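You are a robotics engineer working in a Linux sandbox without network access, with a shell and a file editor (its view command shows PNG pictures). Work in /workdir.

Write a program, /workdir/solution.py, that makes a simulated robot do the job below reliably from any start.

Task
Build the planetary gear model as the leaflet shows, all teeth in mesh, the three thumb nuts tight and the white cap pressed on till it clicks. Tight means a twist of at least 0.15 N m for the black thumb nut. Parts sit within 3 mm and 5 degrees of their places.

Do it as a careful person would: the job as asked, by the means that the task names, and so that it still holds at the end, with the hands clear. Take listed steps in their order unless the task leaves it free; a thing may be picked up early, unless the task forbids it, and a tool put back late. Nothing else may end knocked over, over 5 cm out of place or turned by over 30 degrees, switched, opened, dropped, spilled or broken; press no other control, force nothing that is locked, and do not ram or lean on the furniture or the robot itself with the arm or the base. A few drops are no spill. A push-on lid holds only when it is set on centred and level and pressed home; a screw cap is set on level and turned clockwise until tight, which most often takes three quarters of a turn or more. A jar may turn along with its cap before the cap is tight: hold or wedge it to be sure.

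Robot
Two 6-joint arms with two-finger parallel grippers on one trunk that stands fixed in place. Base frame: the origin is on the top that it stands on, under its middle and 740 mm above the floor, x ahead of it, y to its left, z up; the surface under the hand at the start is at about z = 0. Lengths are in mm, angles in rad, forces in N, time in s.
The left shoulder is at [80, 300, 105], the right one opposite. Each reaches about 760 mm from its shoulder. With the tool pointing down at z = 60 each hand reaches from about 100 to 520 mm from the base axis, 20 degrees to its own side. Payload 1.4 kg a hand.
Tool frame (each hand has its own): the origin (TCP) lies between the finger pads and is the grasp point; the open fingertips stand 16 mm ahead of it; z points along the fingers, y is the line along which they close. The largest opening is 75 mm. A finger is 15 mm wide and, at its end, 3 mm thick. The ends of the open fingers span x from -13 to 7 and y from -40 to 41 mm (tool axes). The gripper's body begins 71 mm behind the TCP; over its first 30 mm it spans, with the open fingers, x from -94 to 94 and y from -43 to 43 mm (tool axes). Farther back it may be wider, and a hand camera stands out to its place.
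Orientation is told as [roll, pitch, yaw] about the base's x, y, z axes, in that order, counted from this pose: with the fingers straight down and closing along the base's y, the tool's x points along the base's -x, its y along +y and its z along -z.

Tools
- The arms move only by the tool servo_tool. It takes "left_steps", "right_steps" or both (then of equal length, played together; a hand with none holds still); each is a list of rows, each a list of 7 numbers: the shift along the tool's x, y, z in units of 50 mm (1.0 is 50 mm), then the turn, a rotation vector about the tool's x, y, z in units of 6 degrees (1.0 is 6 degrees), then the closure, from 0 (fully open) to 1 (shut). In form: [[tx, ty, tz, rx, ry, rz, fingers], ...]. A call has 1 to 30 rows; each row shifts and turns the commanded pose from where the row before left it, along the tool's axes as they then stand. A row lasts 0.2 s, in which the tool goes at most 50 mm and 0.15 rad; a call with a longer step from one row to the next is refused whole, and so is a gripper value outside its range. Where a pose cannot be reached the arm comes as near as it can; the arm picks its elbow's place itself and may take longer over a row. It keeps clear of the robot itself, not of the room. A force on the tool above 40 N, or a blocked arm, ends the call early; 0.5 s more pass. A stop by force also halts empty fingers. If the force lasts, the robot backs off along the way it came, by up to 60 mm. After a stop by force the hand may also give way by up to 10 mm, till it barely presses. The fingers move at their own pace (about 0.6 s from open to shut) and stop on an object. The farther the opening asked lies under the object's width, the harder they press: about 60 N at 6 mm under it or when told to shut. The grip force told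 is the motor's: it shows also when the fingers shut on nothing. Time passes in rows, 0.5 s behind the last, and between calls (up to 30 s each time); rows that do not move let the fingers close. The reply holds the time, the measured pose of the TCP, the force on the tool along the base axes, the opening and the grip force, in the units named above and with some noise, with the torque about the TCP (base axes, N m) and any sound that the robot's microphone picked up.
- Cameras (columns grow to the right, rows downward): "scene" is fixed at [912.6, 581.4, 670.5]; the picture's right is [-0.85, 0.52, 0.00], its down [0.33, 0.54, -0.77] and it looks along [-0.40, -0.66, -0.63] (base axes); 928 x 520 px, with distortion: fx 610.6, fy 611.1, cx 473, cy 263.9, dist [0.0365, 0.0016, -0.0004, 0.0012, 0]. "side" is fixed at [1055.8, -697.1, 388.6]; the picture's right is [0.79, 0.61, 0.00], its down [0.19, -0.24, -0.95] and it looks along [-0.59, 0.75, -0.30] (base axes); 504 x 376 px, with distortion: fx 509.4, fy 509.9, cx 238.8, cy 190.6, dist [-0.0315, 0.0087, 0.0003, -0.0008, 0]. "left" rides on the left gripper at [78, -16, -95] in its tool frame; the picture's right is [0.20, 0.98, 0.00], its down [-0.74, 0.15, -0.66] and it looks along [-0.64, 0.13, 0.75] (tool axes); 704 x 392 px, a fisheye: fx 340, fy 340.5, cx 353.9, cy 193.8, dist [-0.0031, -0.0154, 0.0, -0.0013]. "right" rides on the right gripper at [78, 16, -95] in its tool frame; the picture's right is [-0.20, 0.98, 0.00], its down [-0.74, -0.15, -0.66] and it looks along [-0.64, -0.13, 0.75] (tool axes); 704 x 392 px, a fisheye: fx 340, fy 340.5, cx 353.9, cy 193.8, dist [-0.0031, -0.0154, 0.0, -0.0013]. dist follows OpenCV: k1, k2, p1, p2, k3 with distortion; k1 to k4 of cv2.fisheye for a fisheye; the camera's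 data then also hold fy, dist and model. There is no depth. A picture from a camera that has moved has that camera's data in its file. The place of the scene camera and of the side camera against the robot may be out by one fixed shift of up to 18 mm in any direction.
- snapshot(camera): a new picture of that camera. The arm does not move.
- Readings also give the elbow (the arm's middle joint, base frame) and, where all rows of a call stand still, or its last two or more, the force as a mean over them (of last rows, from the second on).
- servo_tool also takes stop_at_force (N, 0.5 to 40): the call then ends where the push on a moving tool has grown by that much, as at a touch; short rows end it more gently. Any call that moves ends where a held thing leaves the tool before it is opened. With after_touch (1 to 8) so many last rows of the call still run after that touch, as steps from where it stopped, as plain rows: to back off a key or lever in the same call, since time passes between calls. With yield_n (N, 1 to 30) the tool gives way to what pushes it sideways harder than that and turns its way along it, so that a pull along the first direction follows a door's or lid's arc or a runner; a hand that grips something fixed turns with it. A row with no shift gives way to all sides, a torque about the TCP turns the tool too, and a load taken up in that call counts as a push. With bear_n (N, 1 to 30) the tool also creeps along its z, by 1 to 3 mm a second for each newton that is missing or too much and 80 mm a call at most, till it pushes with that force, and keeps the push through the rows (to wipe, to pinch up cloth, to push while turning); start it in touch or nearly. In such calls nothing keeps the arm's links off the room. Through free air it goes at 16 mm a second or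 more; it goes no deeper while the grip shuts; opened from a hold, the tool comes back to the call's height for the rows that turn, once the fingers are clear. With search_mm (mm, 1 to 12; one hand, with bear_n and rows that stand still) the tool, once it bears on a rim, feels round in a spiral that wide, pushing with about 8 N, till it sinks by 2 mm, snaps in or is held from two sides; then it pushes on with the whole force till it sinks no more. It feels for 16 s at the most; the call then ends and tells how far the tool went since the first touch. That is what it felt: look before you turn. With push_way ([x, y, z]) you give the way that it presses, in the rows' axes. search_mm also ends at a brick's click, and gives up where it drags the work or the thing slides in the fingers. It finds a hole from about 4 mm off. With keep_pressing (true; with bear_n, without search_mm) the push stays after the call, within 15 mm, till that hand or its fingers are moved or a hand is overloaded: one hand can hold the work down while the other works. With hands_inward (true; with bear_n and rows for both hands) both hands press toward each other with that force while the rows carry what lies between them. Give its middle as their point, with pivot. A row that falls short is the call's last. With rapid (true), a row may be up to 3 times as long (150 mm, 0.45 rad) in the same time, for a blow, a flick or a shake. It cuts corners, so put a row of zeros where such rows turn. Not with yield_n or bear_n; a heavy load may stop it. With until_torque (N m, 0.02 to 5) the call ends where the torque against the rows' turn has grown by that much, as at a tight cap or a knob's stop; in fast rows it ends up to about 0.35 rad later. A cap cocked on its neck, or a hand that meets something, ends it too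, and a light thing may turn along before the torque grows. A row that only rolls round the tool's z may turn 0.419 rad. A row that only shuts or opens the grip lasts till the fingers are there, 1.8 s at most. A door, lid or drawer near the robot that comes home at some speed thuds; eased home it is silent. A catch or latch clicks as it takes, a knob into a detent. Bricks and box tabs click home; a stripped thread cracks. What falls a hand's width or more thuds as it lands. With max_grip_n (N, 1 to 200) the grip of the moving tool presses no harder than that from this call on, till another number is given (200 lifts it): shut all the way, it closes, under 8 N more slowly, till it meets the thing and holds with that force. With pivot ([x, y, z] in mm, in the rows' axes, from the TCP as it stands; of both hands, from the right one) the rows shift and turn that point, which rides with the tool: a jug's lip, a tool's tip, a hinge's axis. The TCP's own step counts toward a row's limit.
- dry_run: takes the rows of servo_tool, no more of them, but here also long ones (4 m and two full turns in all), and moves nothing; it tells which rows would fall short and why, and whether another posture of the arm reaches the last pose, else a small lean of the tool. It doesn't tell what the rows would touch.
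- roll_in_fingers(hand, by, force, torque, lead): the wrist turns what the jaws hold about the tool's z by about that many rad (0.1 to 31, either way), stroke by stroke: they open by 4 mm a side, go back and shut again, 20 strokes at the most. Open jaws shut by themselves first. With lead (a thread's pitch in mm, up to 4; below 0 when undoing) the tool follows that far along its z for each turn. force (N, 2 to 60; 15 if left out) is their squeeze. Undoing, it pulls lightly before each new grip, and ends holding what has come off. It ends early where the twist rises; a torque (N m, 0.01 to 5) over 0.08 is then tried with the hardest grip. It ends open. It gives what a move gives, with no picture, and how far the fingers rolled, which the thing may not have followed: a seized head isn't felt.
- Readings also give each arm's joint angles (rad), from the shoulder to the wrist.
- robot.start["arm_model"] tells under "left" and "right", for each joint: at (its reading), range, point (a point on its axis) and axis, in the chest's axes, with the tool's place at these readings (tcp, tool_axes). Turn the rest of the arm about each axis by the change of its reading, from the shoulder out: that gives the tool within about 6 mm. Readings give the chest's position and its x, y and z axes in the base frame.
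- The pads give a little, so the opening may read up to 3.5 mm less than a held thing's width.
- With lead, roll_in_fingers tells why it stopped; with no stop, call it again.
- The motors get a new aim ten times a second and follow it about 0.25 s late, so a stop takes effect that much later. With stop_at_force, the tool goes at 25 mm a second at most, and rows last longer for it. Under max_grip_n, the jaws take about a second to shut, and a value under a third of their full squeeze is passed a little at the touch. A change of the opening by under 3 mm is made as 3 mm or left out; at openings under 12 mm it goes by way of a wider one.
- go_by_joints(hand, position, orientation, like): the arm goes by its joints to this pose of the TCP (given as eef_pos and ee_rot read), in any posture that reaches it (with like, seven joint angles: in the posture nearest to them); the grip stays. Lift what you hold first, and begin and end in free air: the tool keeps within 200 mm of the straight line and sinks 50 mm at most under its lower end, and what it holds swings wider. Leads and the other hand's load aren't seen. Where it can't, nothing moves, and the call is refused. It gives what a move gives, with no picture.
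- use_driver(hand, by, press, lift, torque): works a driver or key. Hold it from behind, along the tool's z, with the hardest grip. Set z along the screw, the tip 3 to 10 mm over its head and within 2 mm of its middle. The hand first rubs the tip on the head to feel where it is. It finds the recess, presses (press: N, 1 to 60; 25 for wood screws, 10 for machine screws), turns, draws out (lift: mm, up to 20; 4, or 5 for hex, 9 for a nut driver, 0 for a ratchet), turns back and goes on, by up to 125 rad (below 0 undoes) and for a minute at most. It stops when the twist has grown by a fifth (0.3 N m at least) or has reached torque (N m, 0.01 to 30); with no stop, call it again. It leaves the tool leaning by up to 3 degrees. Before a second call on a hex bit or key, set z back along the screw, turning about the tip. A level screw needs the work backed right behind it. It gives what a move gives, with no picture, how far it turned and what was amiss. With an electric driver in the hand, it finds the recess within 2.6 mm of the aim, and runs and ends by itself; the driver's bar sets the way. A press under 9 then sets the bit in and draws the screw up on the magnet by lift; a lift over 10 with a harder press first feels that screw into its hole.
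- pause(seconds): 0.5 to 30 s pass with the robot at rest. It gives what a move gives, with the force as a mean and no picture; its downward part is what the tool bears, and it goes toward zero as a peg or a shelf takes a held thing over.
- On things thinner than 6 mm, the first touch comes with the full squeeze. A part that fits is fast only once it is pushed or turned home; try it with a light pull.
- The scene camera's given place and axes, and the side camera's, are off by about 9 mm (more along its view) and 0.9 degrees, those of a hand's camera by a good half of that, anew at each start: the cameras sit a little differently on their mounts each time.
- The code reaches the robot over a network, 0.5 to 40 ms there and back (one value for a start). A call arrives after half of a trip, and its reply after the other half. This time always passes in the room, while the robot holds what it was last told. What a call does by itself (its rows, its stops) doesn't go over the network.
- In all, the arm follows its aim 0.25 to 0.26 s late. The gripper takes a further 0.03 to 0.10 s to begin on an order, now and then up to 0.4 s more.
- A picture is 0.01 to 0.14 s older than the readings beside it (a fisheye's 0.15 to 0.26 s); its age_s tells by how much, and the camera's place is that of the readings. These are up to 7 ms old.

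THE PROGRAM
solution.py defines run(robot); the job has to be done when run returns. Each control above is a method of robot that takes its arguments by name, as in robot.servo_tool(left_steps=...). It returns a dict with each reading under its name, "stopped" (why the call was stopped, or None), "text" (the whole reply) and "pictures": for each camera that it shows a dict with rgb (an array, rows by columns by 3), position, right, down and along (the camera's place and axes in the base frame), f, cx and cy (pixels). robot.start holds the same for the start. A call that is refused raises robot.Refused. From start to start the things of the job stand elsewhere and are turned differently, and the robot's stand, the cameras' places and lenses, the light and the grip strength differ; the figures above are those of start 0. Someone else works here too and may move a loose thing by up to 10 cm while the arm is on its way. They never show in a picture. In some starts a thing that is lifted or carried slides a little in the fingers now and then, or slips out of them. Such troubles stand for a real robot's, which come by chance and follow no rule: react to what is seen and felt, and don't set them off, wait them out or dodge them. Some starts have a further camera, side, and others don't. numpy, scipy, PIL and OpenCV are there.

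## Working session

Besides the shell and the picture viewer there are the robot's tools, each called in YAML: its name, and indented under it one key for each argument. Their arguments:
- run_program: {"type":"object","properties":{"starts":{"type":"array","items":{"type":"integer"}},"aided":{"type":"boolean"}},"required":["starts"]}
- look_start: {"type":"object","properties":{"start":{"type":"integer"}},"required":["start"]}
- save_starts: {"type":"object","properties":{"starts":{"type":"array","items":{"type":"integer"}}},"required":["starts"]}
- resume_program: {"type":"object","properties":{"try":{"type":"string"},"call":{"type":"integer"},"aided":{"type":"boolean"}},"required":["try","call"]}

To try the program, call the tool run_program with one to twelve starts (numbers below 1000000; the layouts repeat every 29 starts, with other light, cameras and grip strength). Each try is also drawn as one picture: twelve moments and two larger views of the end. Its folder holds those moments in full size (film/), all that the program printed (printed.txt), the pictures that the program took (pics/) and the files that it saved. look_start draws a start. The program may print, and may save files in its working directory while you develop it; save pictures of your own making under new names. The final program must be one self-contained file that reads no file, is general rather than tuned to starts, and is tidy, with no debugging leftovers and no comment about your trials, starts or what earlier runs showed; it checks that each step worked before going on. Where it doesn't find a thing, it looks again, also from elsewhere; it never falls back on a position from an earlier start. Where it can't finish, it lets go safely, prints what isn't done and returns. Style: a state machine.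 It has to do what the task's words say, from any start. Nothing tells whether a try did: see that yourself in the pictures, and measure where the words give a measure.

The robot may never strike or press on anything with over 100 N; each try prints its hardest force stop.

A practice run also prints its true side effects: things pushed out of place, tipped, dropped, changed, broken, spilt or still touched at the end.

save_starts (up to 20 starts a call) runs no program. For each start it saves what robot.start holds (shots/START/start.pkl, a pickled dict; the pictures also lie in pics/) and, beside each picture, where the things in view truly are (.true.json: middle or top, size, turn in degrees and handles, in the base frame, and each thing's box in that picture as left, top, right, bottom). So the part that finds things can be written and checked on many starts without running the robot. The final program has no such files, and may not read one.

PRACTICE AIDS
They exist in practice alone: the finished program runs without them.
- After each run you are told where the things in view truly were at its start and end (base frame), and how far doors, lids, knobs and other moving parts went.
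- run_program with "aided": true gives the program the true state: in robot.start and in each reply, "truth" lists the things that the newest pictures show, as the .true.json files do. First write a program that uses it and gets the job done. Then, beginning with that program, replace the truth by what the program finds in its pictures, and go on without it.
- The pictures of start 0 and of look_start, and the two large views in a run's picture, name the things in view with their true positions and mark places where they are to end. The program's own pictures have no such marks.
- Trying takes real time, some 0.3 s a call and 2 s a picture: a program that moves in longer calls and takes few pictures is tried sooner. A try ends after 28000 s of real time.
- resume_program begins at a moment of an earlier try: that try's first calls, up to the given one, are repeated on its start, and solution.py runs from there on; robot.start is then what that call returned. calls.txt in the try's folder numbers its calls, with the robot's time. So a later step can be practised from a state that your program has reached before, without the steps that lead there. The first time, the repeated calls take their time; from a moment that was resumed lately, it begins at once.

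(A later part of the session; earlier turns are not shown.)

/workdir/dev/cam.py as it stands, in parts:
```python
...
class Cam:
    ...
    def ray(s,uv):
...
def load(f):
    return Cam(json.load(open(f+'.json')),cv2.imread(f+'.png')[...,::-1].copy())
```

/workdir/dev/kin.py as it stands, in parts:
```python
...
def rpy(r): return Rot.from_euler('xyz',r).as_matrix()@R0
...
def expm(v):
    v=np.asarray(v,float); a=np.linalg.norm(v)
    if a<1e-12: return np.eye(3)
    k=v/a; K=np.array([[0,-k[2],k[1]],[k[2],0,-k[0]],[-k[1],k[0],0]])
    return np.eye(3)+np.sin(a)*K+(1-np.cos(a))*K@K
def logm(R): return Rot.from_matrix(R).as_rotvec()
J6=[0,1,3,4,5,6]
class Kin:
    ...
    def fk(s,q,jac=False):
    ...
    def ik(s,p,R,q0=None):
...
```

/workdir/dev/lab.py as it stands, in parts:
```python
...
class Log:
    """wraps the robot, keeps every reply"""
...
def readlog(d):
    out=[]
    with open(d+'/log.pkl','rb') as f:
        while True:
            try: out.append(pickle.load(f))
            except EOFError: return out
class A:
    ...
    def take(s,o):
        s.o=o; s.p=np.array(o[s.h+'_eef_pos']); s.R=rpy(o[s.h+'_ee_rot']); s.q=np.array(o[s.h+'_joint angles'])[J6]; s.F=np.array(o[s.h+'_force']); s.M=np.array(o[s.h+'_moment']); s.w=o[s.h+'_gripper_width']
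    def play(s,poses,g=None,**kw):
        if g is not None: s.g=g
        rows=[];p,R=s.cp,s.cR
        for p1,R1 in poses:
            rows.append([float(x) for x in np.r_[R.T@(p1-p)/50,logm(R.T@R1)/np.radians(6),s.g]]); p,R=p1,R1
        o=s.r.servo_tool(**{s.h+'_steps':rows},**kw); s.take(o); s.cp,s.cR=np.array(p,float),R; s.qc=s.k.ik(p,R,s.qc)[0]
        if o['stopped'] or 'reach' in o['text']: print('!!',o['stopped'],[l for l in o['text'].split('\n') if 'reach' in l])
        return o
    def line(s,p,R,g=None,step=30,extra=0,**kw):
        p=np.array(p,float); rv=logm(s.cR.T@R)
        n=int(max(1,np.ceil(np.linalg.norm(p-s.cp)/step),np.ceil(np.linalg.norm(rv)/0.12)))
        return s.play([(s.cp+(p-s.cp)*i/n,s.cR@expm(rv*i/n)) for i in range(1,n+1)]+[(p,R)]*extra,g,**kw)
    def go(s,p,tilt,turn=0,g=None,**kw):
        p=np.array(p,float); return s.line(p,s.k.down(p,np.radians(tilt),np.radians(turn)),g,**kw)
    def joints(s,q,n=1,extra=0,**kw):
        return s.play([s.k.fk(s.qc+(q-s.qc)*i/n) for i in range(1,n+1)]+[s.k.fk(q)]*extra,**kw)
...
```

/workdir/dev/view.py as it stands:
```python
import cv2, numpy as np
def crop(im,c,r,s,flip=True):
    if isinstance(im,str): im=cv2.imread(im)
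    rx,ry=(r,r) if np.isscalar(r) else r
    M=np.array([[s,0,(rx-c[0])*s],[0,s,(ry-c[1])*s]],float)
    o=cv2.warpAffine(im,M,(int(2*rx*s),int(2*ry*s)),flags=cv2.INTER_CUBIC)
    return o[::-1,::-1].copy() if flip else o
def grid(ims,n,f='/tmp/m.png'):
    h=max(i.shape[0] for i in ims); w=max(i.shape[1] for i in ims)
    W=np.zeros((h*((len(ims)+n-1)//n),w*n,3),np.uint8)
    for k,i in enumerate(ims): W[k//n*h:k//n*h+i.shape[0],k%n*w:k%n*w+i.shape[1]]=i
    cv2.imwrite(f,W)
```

View /tmp/m.png

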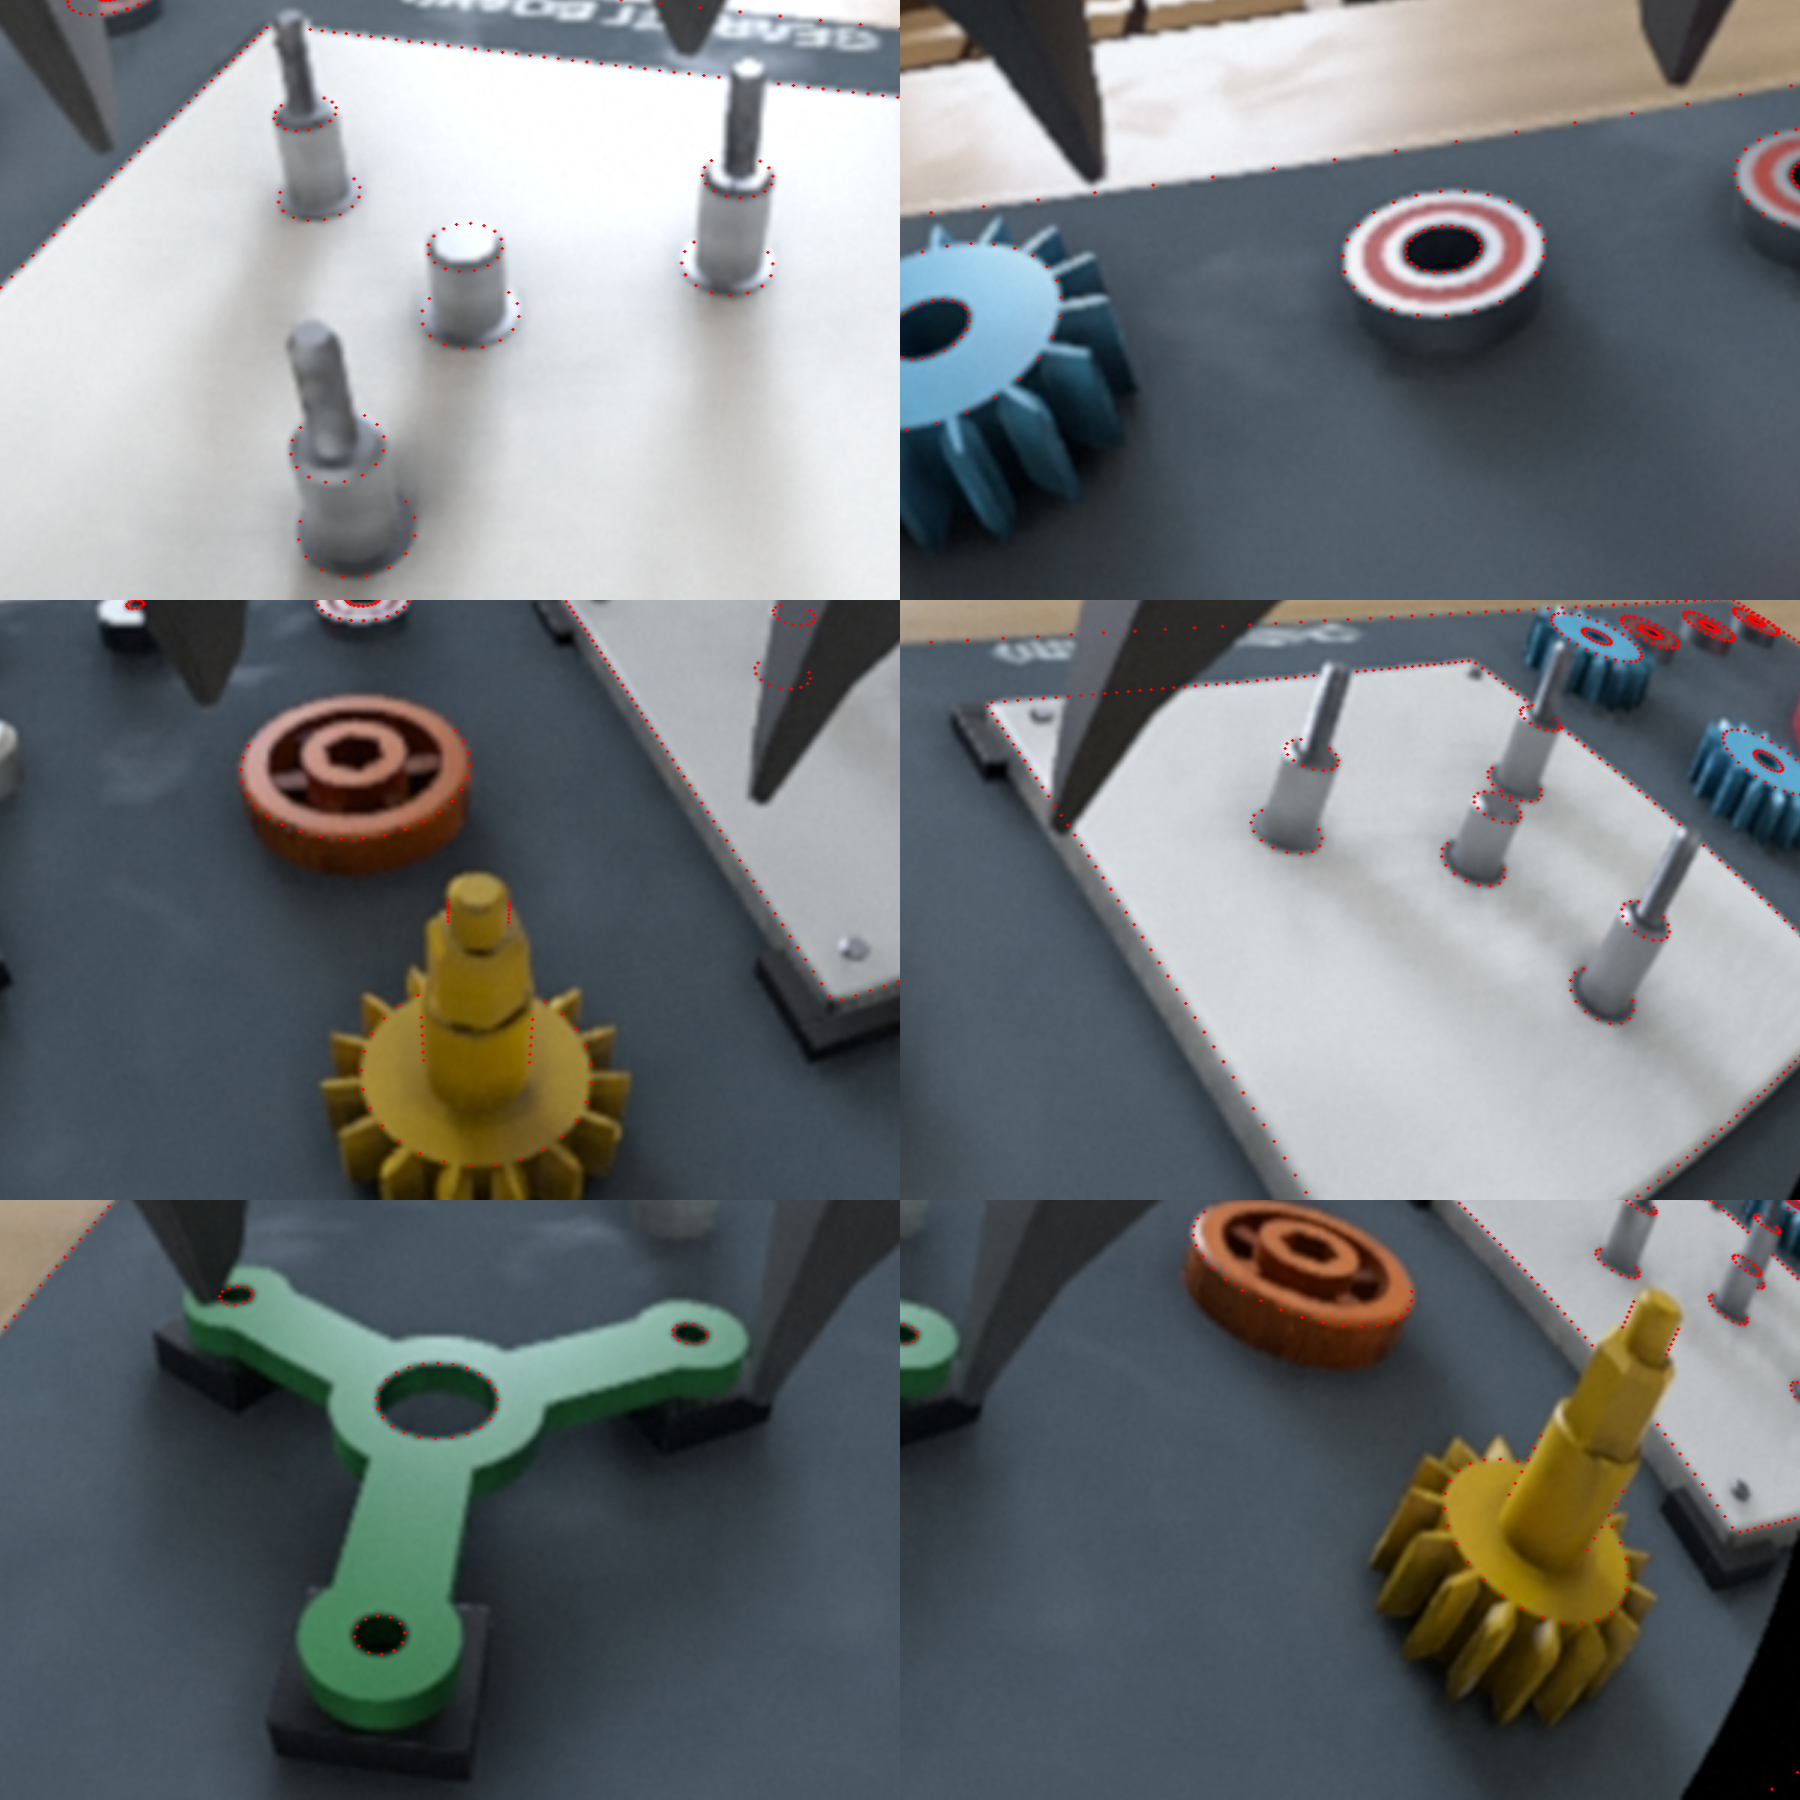

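```bash
cd /workdir/dev; cat > kfit.py <<'EOF'
from fit import *
from lab import *
import pickle,sys,glob
D,cams=pickle.load(open('ba.pkl','rb'))
lg=readlog('../runs/005_start0'); st=lg[0][3]
rec=[]; last=st
for n,name,kw,o in lg[1:]:
    if name=='snapshot': rec.append((kw['camera'],last,o['pictures'][kw['camera']]))
    else: last=o
cams=[c for c in cams[2:51]]
np.set_printoptions(precision=2,suppress=True,linewidth=160)
data={'left':[],'right':[]}
for (h,o,pic),c in zip(rec,cams):
    assert h in c.name
    c0=Cam(pic); k=Kin(st,h); p=np.array(o[h+'_eef_pos']); R=rpy(o[h+'_ee_rot']); q=np.array(o[h+'_joint angles'])[J6]
    data[h].append((q,p,R,c0,c,np.array(o[h+'_force'])))
for i,(q,p,R,c0,c,F) in enumerate(data['right'][:15]):
    print(i,c.p-c0.p,np.degrees(logm(c.R@c0.R.T)),'mount',R.T@(c0.p-p),'fk',k.fk(q)[0]*0+Kin(st,'right').fk(q)[0]-p,(q-data['right'][0][0])*1000)
pickle.dump(data,open('kd.pkl','wb'))
for h in data:
    k=Kin(st,h); dd=data[h][1:]
    def res(x):
        r=[]
        for q,p,R,c0,c,F in dd:
            qi=k.ik(p,R,q)[0]; a,A=k.fk(qi); b,B=k.fk(qi+x[:6])
            cp=b+B@(A.T@(c0.p-a)+x[6:9]); cR=B@expm(x[9:12])@A.T@c0.R
            r.append(np.r_[cp-c.p,logm(cR@c.R.T)*150])
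        return np.r_[np.ravel(r),x[:6]/.05*.3,x[6:9]/5*.3,x[9:12]/.01*.3]
    s=least_squares(res,np.zeros(12)); print(h,'offs deg',np.degrees(s.x[:6]),'mount',s.x[6:9],np.degrees(s.x[9:12])); r=s.fun[:-12].reshape(-1,6); print(' rms',r.std(0))
    print(r[-16:])
EOF
python3 kfit.py
```

```text
0 [-13.05   5.27  -1.64] [ 0.22 -0.77 -5.89] mount [ 78.08  15.94 -94.47] fk [-0.   -0.15 -0.04] [0. 0. 0. 0. 0. 0.]
1 [-7.33  2.92 -7.67] [ 0.58 -2.49 -3.24] mount [ 78.25  16.51 -94.96] fk [-0.02  0.08  0.1 ] [  1.  -2.   0. -17.  -3. -17.]
2 [-7.26  2.89 -7.66] [ 0.59 -2.48 -3.25] mount [ 78.32  16.53 -94.98] fk [-0.3  -0.5  -0.31] [  1.  -3.   3. -17.  -3. -17.]
3 [-7.52  2.99 -7.55] [ 0.61 -2.46 -3.18] mount [ 78.25  16.18 -94.71] fk [ 0.08  0.01 -0.26] [  5.  -3.   2. -17.  -9. -24.]
4 [-7.43  4.37 -7.59] [ 0.67 -2.43 -2.85] mount [ 78.27  16.72 -95.02] fk [-0.23 -0.42  0.41] [ 13.  -5.   3. -17.  -9. -24.]
5 [-7.31  4.63 -7.09] [ 0.8  -2.59 -2.85] mount [ 78.34  16.33 -94.81] fk [ 0.32 -0.18  0.55] [ 13. -51.   3. -19. -10. -24.]
6 [-7.56  4.72 -7.72] [ 0.63 -2.45 -2.88] mount [ 78.27  16.27 -95.1 ] fk [ 0.13 -0.16  0.17] [ 13.  -3.   5. -19. -10. -24.]
7 [-7.28  4.58 -7.55] [ 0.65 -2.46 -2.88] mount [ 78.06  16.12 -95.12] fk [ 0.4  -0.21  0.35] [ 13.  -3.  -9. -21. -10. -24.]
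8 [-8.04  4.23 -7.87] [ 0.54 -2.44 -2.88] mount [ 78.13  16.19 -95.1 ] fk [-0.02 -0.37 -0.17] [ 13.  -3.  35. -22. -10. -24.]
9 [-7.25  4.57 -7.56] [ 0.71 -2.47 -2.87] mount [ 78.38  16.21 -95.02] fk [ 0.06 -0.22  0.1 ] [ 13.  -5.  35. -66. -10. -24.]
10 [-8.09  4.42 -7.96] [ 0.53 -2.42 -2.88] mount [ 78.34  16.18 -95.05] fk [-0.11 -0.16  0.04] [ 13.  -5.  33. -12. -10. -24.]
11 [-8.12  4.53 -7.65] [ 0.78 -2.33 -2.86] mount [ 78.3   16.17 -94.83] fk [-0.49 -0.36 -0.44] [ 13.  -5.  33. -15. -33. -24.]
12 [-7.97  4.29 -7.65] [ 0.55 -2.48 -2.87] mount [ 78.26  16.08 -94.78] fk [0.25 0.11 0.4 ] [ 13.  -7.  31. -21.  -2. -24.]
13 [-7.9   4.25 -7.54] [ 0.55 -2.47 -2.73] mount [ 78.19  16.06 -94.67] fk [ 0.16 -0.04 -0.02] [ 12.  -7.  31. -21.  -5. -47.]
14 [-7.85  4.44 -7.82] [ 0.56 -2.46 -2.87] mount [ 78.13  16.45 -95.05] fk [-0.03  0.18 -0.06] [ 12.  -7.  30. -21.  -7. -19.]
left offs deg [ 0.91 -1.92  1.97 -2.37  1.14 -1.07] mount [ 2.8  -7.79 -3.47] [-1.23 -0.34  0.36]
 rms [0.75 1.08 1.45 0.62 0.39 0.48]
[[ 1.06 -0.48 -1.16  0.41  0.21  0.77]
 [ 0.05 -0.15 -0.14 -0.1   0.91 -0.7 ]
 [ 0.54 -0.09  0.72  0.22  0.59  0.12]
 [ 0.38 -1.15  0.92 -0.21  0.31 -0.71]
 [ 0.53 -0.26 -2.22 -0.55  0.04  0.02]
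 [ 0.71 -0.77  3.19  0.82  0.14 -0.43]
 [-0.83  1.43 -1.91  0.26  0.39  0.14]
 [ 1.63 -0.17 -0.37  0.23  0.11  0.58]
 [-0.72  0.   -1.65 -1.28 -0.16 -0.69]
 [-0.95  0.96 -0.92 -0.33  0.02  0.04]
 [ 0.44  1.08  0.85  0.13 -0.42  0.35]
 [ 1.2  -2.16  0.25 -1.39 -0.39 -0.47]
 [ 0.38 -0.33  2.15 -0.48 -0.34  0.12]
 [-0.79  1.55 -1.12 -0.06  0.02 -0.05]
 [-0.17  2.23  0.73 -0.03 -0.36 -0.57]
 [ 0.7  -0.33  1.13  1.01  0.7   0.65]]
right offs deg [-0.45 -1.99  2.61 -2.51  0.09  2.29] mount [2.81 2.6  4.99] [ 0.2  -0.86  0.18]
 rms [0.47 1.09 1.38 0.74 0.32 0.5 ]
[[ 1.49  0.45  1.9   1.05  0.02  0.82]
 [ 0.19  0.26 -0.6  -0.22  0.27  0.07]
 [-0.69  2.38 -3.25 -0.05  0.1  -0.27]
 [ 0.47  0.42 -1.87  0.28  0.48  0.75]
 [-0.23 -0.33 -0.41 -0.66  0.05 -0.82]
 [-0.2   1.99 -3.61 -1.16  0.24 -0.03]
 [ 0.54 -0.22  0.98 -0.94  0.54 -0.34]
 [ 0.41  2.4  -0.73 -1.41  0.96  0.03]
 [-0.15  0.76 -1.16 -0.81  0.49 -0.3 ]
 [ 1.79  0.92  1.58 -1.52  0.8  -0.51]
 [-0.15  0.41 -1.23 -0.29 -0.36  0.74]
 [-0.22  0.1  -2.71 -0.48  0.16 -0.57]
 [ 0.36 -0.49 -0.45 -0.94  0.18 -0.96]
 [ 0.51  0.1   0.66  1.15 -0.26  0.73]
 [ 0.03  0.22  1.53  0.11 -0.44 -0.62]
 [-0.08  2.4   0.67 -0.91  0.8   0.14]]
```

```bash
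cd /workdir/dev; python3 -c "
from view import *
import glob
d='../runs/005_start0/pics/'
L=sorted(glob.glob(d+'*left.png'))[-5:]; R=sorted(glob.glob(d+'*right.png'))[-5:]
g=lambda f:(255*(cv2.imread(f)/255.)**.55).astype('u1')
grid([crop(g(f),(365,240),(225,130),2) for f in (L[0],R[0],L[2],R[2],L[4],R[4])],2)
"
```

```text
(no output)
```

View /tmp/m.png

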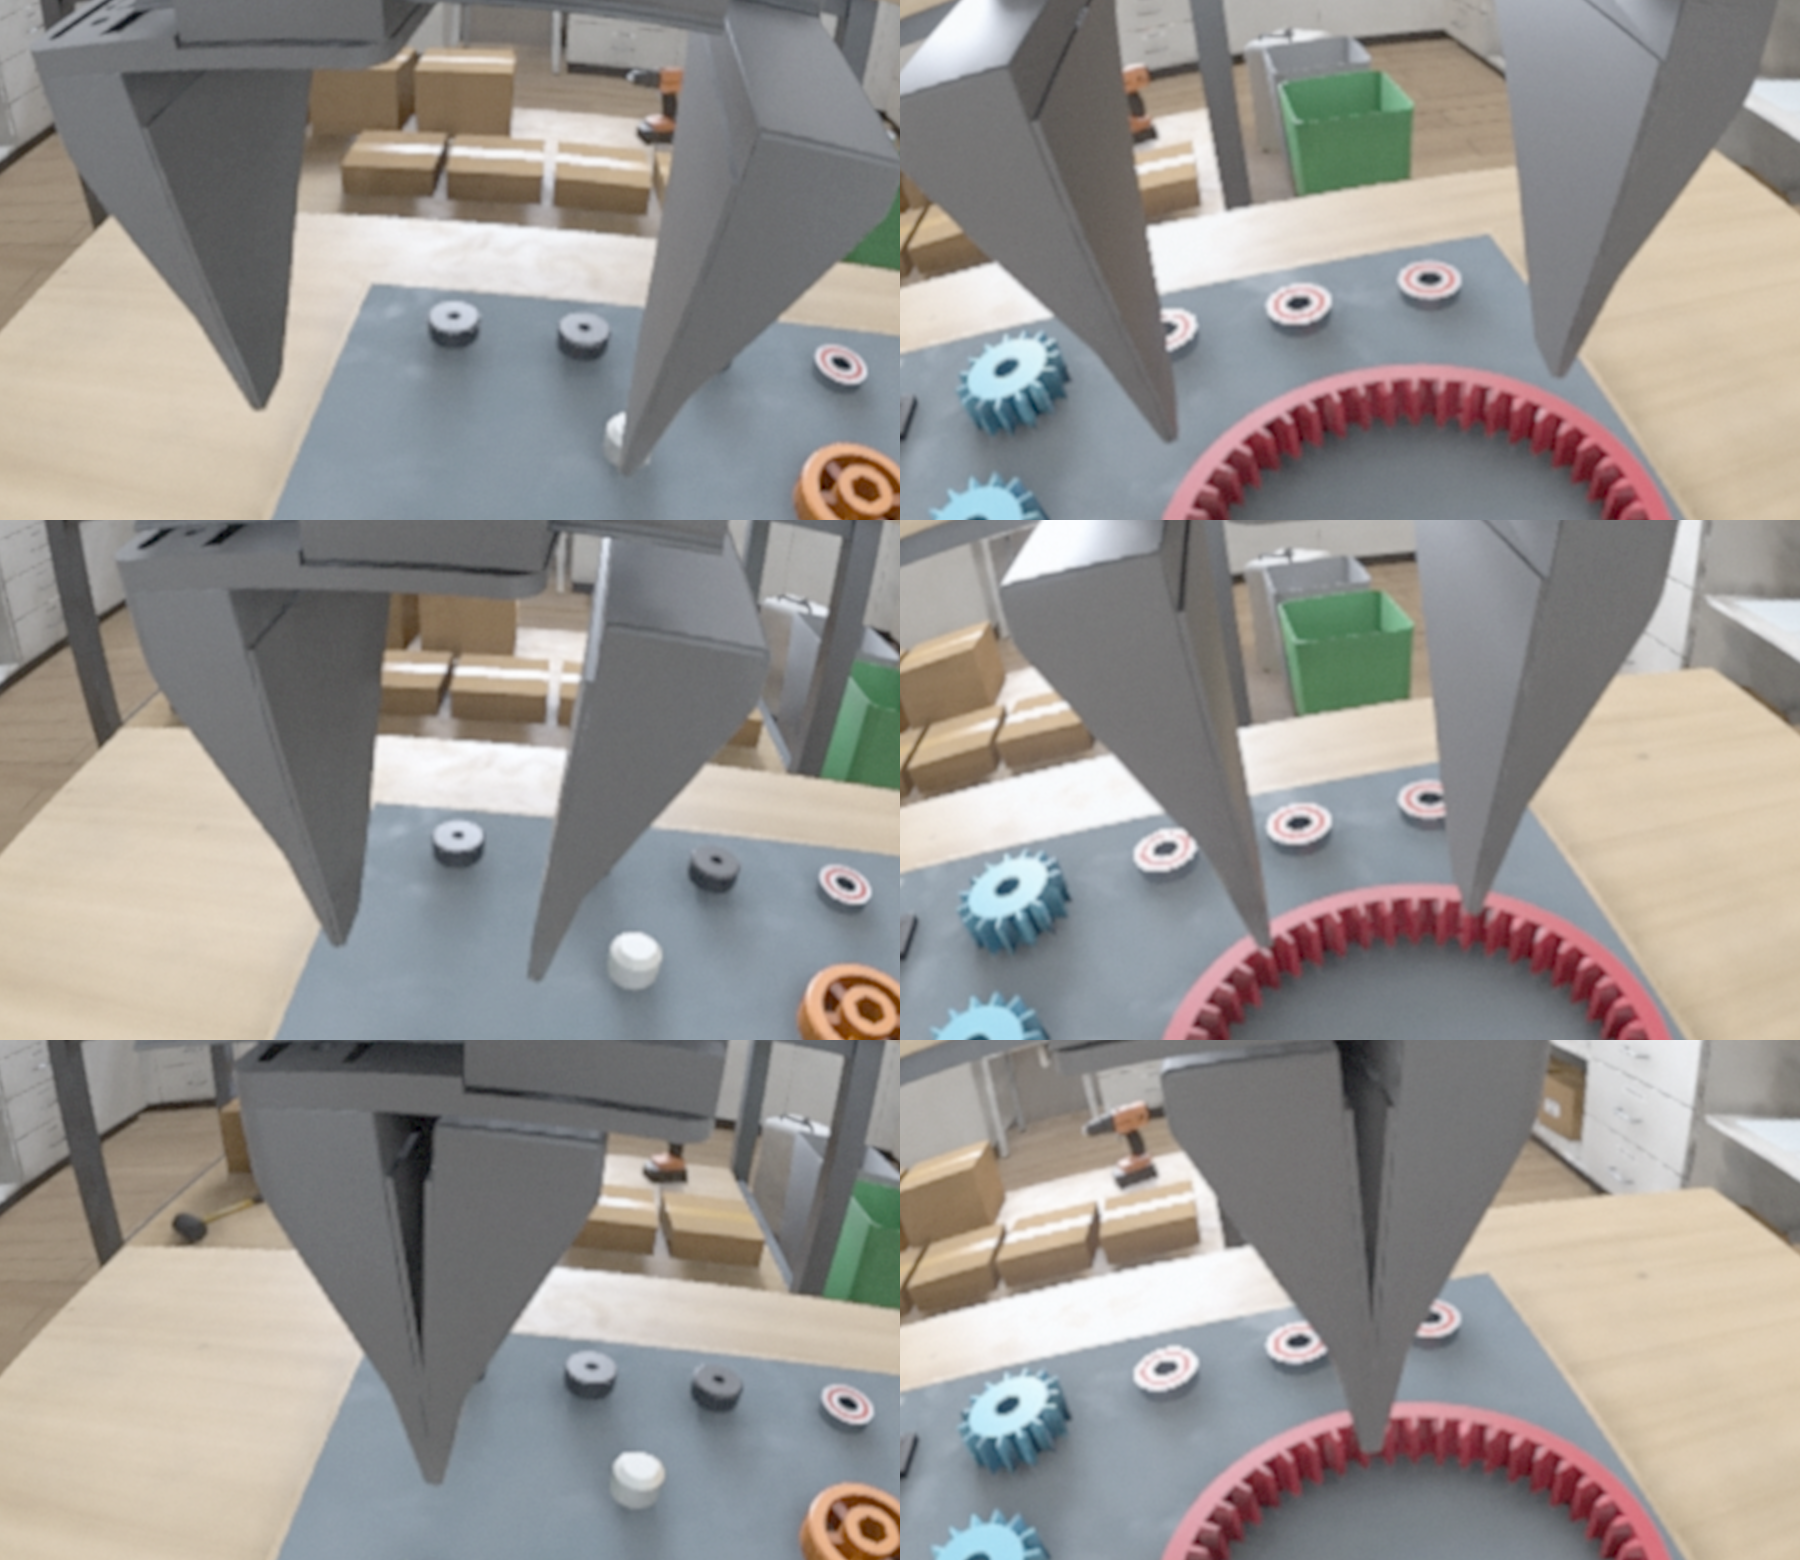

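```bash
cd /workdir/dev; python3 -c "
from fit import *
from lab import *
import pickle
np.set_printoptions(precision=1,suppress=True)
data=pickle.load(open('kd.pkl','rb'))
def U(x,y): return np.array([590-x/2-.5,370-y/2-.5])
for h,pts in (('left',dict(a=(264,408),b=(622,473),o=[(281,373),(300,165),(148,128),(195,312)],cl=(433,1484-1040))),('right',dict(a=(1177-900,440),b=(1557-900,377),o=[(1535-900,340),(1505-900,80),(1662-900,62)],cl=(1372-900,1452-1040)))):
    q,p,R,c0,c,F=data[h][-1]; Rm=R.T@c0.R; print(h,R.T@(c0.p-p)); print(Rm.round(4).tolist())
    ra,rb=Rm@c0.ray(U(*pts['a'])),Rm@c0.ray(U(*pts['b']))
    s=np.linalg.lstsq(np.c_[ra,-rb],[0,75,0],rcond=None)[0]; A,B=ra*s[0],rb*s[1]; print('tips rel. camera',A,B,(A+B)/2+R.T@(c0.p-p))
    ref=A if h=='left' else B
    for o in pts['o']:
        r=Rm@c0.ray(U(*o)); print('  ',r*ref[1]/r[1]-ref)
    r=Rm@c0.ray(U(*pts['cl'])); print('closed',r*A[2]/r[2])
"

```

```text
left [ 78.2 -15.6 -96.2]
[[0.2017, -0.7392, -0.6426], [0.9794, 0.1527, 0.1319], [0.0006, -0.656, 0.7548]]
tips rel. camera [-71.8  59.5 113. ] [-71.5 -15.5 113.1] [ 6.6  6.5 16.9]
   [-10.   -0.    0.2]
   [-38.1   0.  -35.4]
   [  4.5   0.  -70.4]
   [  8.2   0.  -37.4]
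closed [-70.9  22.3 113. ]
right [ 78.8  16.2 -95. ]
[[-0.204, -0.7386, -0.6426], [0.979, -0.1537, -0.1341], [0.0003, -0.6564, 0.7544]]
tips rel. camera [-74.   21.6 103.4] [-73.9 -53.4 103.4] [4.9 0.3 8.4]
   [-11.8  -0.    1.8]
   [-46.4   0.  -41.2]
   [  3.9   0.  -69.7]
closed [-73.3 -15.5 103.4]
```

```bash
cd /workdir; cat > solution.py <<'EOF'
import sys; sys.path.insert(0,'/workdir/dev')
from lab import *
def run(robot):
    r=Log(robot); R=A(r,'right'); np.set_printoptions(precision=1,suppress=True,linewidth=200)
    P=np.array([545,-300,70.]); R.go(P,20); R0_=R.cR.copy(); q0=R.qc.copy()
    def qq(): return (R.k.ik(R.p,R.R,R.q)[0]-q0)*1000
    def pause(): R.take(r.pause(seconds=.5))
    print('E repeat descent')
    for n,step in((1,25),(3,8),(10,2.5)):
        for i in range(3):
            R.line(P+(0,0,25),R0_,extra=1); R.line(P,R0_,step=step); a=R.p-P; pause(); print(step,a,R.p-P,qq())
    print('B stairs')
    for j in(1,2,3):
        out=[]
        for d in np.arange(1,17)*.005:
            q=q0.copy(); q[j]+=d*(-1 if j==1 else 1); R.joints(q); a=qq()[j]; pause(); out.append(f'{a:.0f}/{qq()[j]:.0f}')
        print(j,' '.join(out)); R.joints(q0)
    print('C pulses')
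    for j in(1,2,3):
        for sg in(1,-1):
            out=[]
            for d in(.01,.015,.02,.025,.03,.035,.04,.045,.05,.05,.05,.06):
                q=q0.copy(); q[j]+=d*sg; R.play([R.k.fk(q),R.k.fk(q0)]); out.append(f'{R.p[0]-P[0]:.1f},{R.p[2]-P[2]:.1f}')
            print(j,sg,' '.join(out))
    print('D iterate')
    for gain in(1,.5):
        R.line(P+(-20,20,25),R0_,extra=1); R.line(P,R0_)
        for i in range(10):
            print(gain,R.p-P,np.degrees(logm(R.R@R0_.T)),(R.qc-q0)*1000,qq())
            R.line(R.cp+gain*(P-R.p),expm(gain*logm(R0_@R.R.T))@R.cR)
    print('F dither')
    amp=np.array([.008,.03,.025,.03,.018,.014])
    for per in(1,2):
      for st in((-20,20,25),(20,-20,-15),(25,0,25)):
        R.line(P+st,R0_,extra=1); R.line(P,R0_)
        n=12; R.play([R.k.fk(q0+amp*(2.2 if per==1 else 1.6)*(1-.6*i/n)*(-1)**i) for i in range(n) for _ in range(per)]+[R.k.fk(q0)]); print(per,R.p-P,qq())
EOF
```

```text
(no output)
```

run_program:
  starts: [0]

```text
start 0: the program crashed; ended at 208 s after 226 calls; force stops 0; side effects: none; picture: runs/006_start0/film.png
truly, at the start (base frame, mm): sealed bearing middle [555.0, 125.0, 13.0], turned 90.0 degrees; sealed bearing middle [555.0, -240.0, 13.0], turned 90.0 degrees; sealed bearing middle [555.0, -300.0, 13.0], turned 90.0 degrees; sealed bearing middle [555.0, -360.0, 13.0], turned 90.0 degrees; sun gear middle [375.0, 135.0, 39.0], turned 90.0 degrees; planet gear middle [370.0, -170.0, 18.0], turned 90.0 degrees; planet gear middle [455.0, -170.0, 18.0], turned 90.0 degrees; planet gear middle [540.0, -170.0, 18.0], turned 90.0 degrees; ring gear middle [415.0, -312.0, 19.0], turned 90.0 degrees; planet carrier middle [394.0, 275.0, 20.0], turned 90.0 degrees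; hand wheel middle [470.0, 140.0, 16.0], turned 90.0 degrees; black thumb nut middle [555.0, 195.0, 16.0], turned 90.0 degrees; black thumb nut middle [555.0, 255.0, 16.0], turned 90.0 degrees; black thumb nut middle [555.0, 315.0, 16.0], turned 90.0 degrees; shaft cap middle [495.0, 235.0, 16.0], turned 90.0 degrees; gear model base middle [460.0, -20.0, 34.0], turned 90.0 degrees
truly, at the end (base frame, mm): sealed bearing middle [555.0, 125.0, 13.0], turned 90.0 degrees; sealed bearing middle [555.0, -240.0, 13.0], turned 90.0 degrees; sealed bearing middle [555.0, -300.0, 13.0], turned 90.0 degrees; sealed bearing middle [555.0, -360.0, 13.0], turned 90.0 degrees; sun gear middle [375.0, 135.0, 39.0], turned 90.0 degrees; planet gear middle [370.0, -170.0, 18.0], turned 90.0 degrees; planet gear middle [455.0, -170.0, 18.0], turned 90.0 degrees; planet gear middle [540.0, -170.0, 18.0], turned 90.0 degrees; ring gear middle [415.0, -312.0, 19.0], turned 90.0 degrees; planet carrier middle [394.0, 275.0, 20.0], turned 90.0 degrees; hand wheel middle [470.0, 140.0, 16.0], turned 90.0 degrees; black thumb nut middle [555.0, 195.0, 16.0], turned 90.0 degrees; black thumb nut middle [555.0, 255.0, 16.0], turned 90.0 degrees; black thumb nut middle [555.0, 315.0, 16.0], turned 90.0 degrees; shaft cap middle [495.0, 235.0, 16.0], turned 90.0 degrees; gear model base middle [460.0, -20.0, 34.0], turned 90.0 degrees
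1.8 -0.5 -1.9] [-0.2 -0.2  0.1] [-7.   7.7 15.2 -5.3 13.1 -3.7] [ 0.3  4.1  1.2 -9.3  3.1 -2.4]
1 [ 1.7 -0.6 -1.9] [-0.1 -0.2  0.1] [-7.3  3.5 14.2  4.   9.9 -1.5] [-0.7  3.6  2.1 -9.6  0.8 -3.2]
1 [ 1.6 -0.5 -1.9] [-0.1 -0.2  0.1] [-6.6 -0.1 12.3 13.5  9.   1.7] [ -0.4   3.1   2.9 -10.    1.2  -2.1]
0.5 [-9.8  3.7  3. ] [ 0.4  1.5 -0.8] [-0. -0.  0. -0. -0. -0.] [  5.9 -17.3  13.3  30.1   0.   20.9]
0.5 [-5.1  2.8  4.5] [ 0.2  0.7 -0.1] [ -2.9   8.8  -6.7 -15.1  -0.3 -10.4] [  5.  -10.4  -2.2  24.7  -0.3   7.8]
0.5 [-2.  2.  3.] [-0.   0.3  0.1] [ -5.4  14.3  -5.9 -27.4  -0.2 -14.3] [ 4.2 -3.5 -6.8 15.4  0.8  2.3]
0.5 [-0.3  1.   2.9] [ 0.  -0.1  0.2] [ -7.5  16.2  -2.8 -35.   -0.7 -15.4] [ 2.  -3.5 -5.3  6.9 -0.6 -1.7]
0.5 [1.1 1.1 3.1] [ 0.  -0.4  0.2] [ -8.4  18.1  -0.5 -38.2  -0.3 -14.5] [ 2.2 -2.5 -6.9  2.5 -0.6 -1.5]
0.5 [ 2.1 -0.7  2.8] [-0.1 -0.6  0.1] [ -9.5  19.6   2.5 -39.3   0.  -13.8] [-0.8 -2.4 -5.2 -3.3  1.1 -2.5]
0.5 [ 3.6 -0.9  3. ] [-0.1 -1.1  0.1] [ -9.1  20.9   4.8 -37.4  -0.5 -12.5] [ -1.3  -4.6  -1.  -13.4   0.9  -2.9]
0.5 [ 4.1 -0.8  3. ] [ 0.  -1.2 -0. ] [ -8.5  23.4   5.  -30.6  -0.9 -11.1] [ -1.7  -4.5  -0.8 -15.7  -0.5  -1.4]
0.5 [ 4.1 -0.8  0.7] [ 0.  -0.9 -0. ] [ -7.6  25.8   5.2 -22.7  -0.5 -10.5] [ -1.7   1.4  -2.4 -14.9  -0.5  -1.4]
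0.5 [ 3.8 -1.1  0. ] [ 0.  -0.8 -0. ] [ -6.8  25.1   6.5 -15.4  -0.2  -9.8] [ -2.3   2.2  -1.4 -14.8  -0.8  -2. ]
F dither
Traceback (most recent call last):
  File "solution.py", line 36, in run
    n=12; R.play([R.k.fk(q0+amp*(2.2 if per==1 else 1.6)*(1-.6*i/n)*(-1)**i) for i in range(n) for _ in range(per)]+[R.k.fk(q0)]); print(per,R.p-P,qq())
          ~~~~~~^^^^^^^^^^^^^^^^^^^^^^^^^^^^^^^^^^^^^^^^^^^^^^^^^^^^^^^^^^^^^^^^^^^^^^^^^^^^^^^^^^^^^^^^^^^^^^^^^^^^^^^^^^^^^^^^^
  File "/workdir/dev/lab.py", line 31, in play
    o=s.r.servo_tool(**{s.h+'_steps':rows},**kw); s.take(o); s.cp,s.cR=np.array(p,float),R; s.qc=s.k.ik(p,R,s.qc)[0]
  File "/workdir/dev/lab.py", line 13, in f
    o=getattr(s.r,name)(**kw); s.add(name,kw,o); return o
Refused: row 1 steps farther than a row can; nothing moved
```

```bash
cd /workdir; d=$(ls -d runs/*|tail -1); head -22 $d/printed.txt
```

```text
E repeat descent
25 [-6.8  5.  10.6] [-2.7  5.  11. ] [  5.6 -16.5 -15.3  27.8 -13.4   1.7]
25 [-5.1  4.8 11.9] [-1.3  4.7 12.6] [  5.  -17.6 -18.6  25.3 -13.2   2. ]
25 [-7.   4.9  8.2] [-2.6  4.7  8.6] [  5.  -14.1 -10.1  22.3 -13.6   1.1]
8 [-1.9  4.6 12.4] [-0.2  4.6 12.1] [  4.8 -13.3 -23.6  25.  -13.3   1.8]
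8 [-2.5  4.3 10.7] [-0.8  4.4 11.1] [  4.4 -13.  -20.7  24.7 -12.7   3.4]
8 [-2.4  4.2 11.2] [-0.7  4.6 11.3] [  4.8  -9.8 -27.1  30.  -13.    2.8]
2.5 [-1.1  4.2 11.7] [-0.7  4.2 11.3] [  4.7  -9.9 -27.1  30.  -10.6   3.6]
2.5 [-2.8  3.8  8.7] [-1.8  3.6  8.6] [  3.4 -12.5 -12.4  21.  -11.5   1.5]
2.5 [-2.7  3.6  9. ] [-2.4  3.8  8.3] [  3.8 -10.7 -15.   25.7 -11.3   1.9]
B stairs
1 -11/-11 -9/-10 -10/-10 -10/-10 -10/-10 -12/-11 -12/-12 -12/-14 -14/-14 -14/-16 -16/-16 -17/-17 -28/-29 -32/-34 -37/-38 -37/-39
2 -8/-7 -5/-4 -9/-7 11/10 11/12 14/16 15/16 29/30 27/28 30/28 44/42 43/44 44/46 58/61 61/57 60/61
3 17/17 17/18 17/17 18/19 19/19 18/18 18/17 20/20 20/19 23/26 28/28 42/42 45/46 52/56 56/56 55/57
C pulses
1 1 -6.4,4.8 -5.3,5.0 -5.4,2.0 -5.3,1.3 -5.7,-1.2 -5.6,-3.1 -5.6,-4.3 -5.6,-5.2 -5.6,-5.7 -5.5,-6.9 -5.4,-6.9 -4.9,-8.3
1 -1 -5.0,-8.1 -4.8,-8.0 -4.8,-7.9 -4.7,-7.8 -4.7,-8.0 -4.7,-7.9 -4.3,-6.3 -3.9,-4.0 -3.7,-3.9 -3.4,-3.7 -3.0,-3.5 -3.1,-2.9
2 1 -3.0,-2.9 -2.9,-3.1 -2.8,-3.0 -2.8,-3.0 -2.9,-3.0 -2.9,-3.1 -2.8,-3.1 -5.3,-5.7 -7.0,-8.2 -7.1,-8.1 -6.9,-8.0 -7.5,-8.6
2 -1 -6.7,-7.7 -5.3,-6.2 -3.1,-3.7 -2.6,-2.9 -2.0,-2.2 -1.7,-1.4 -1.7,-1.4 -1.4,-1.1 2.2,3.3 2.3,3.3 2.7,3.7 2.3,3.4
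3 1 2.2,3.1 1.0,1.7 0.9,1.7 1.0,1.7 1.0,1.7 0.9,1.7 0.9,1.7 0.6,1.2 -0.2,0.7 -0.9,0.0 -0.9,0.1 -3.0,-0.5
3 -1 -2.7,-0.5 -2.5,-0.5 -1.8,-0.4 -1.5,-0.3 -0.1,-0.1 0.6,-0.1 1.1,0.2 1.2,0.3 2.3,0.2 3.4,0.6 3.4,0.6 4.2,0.0
D iterate
```

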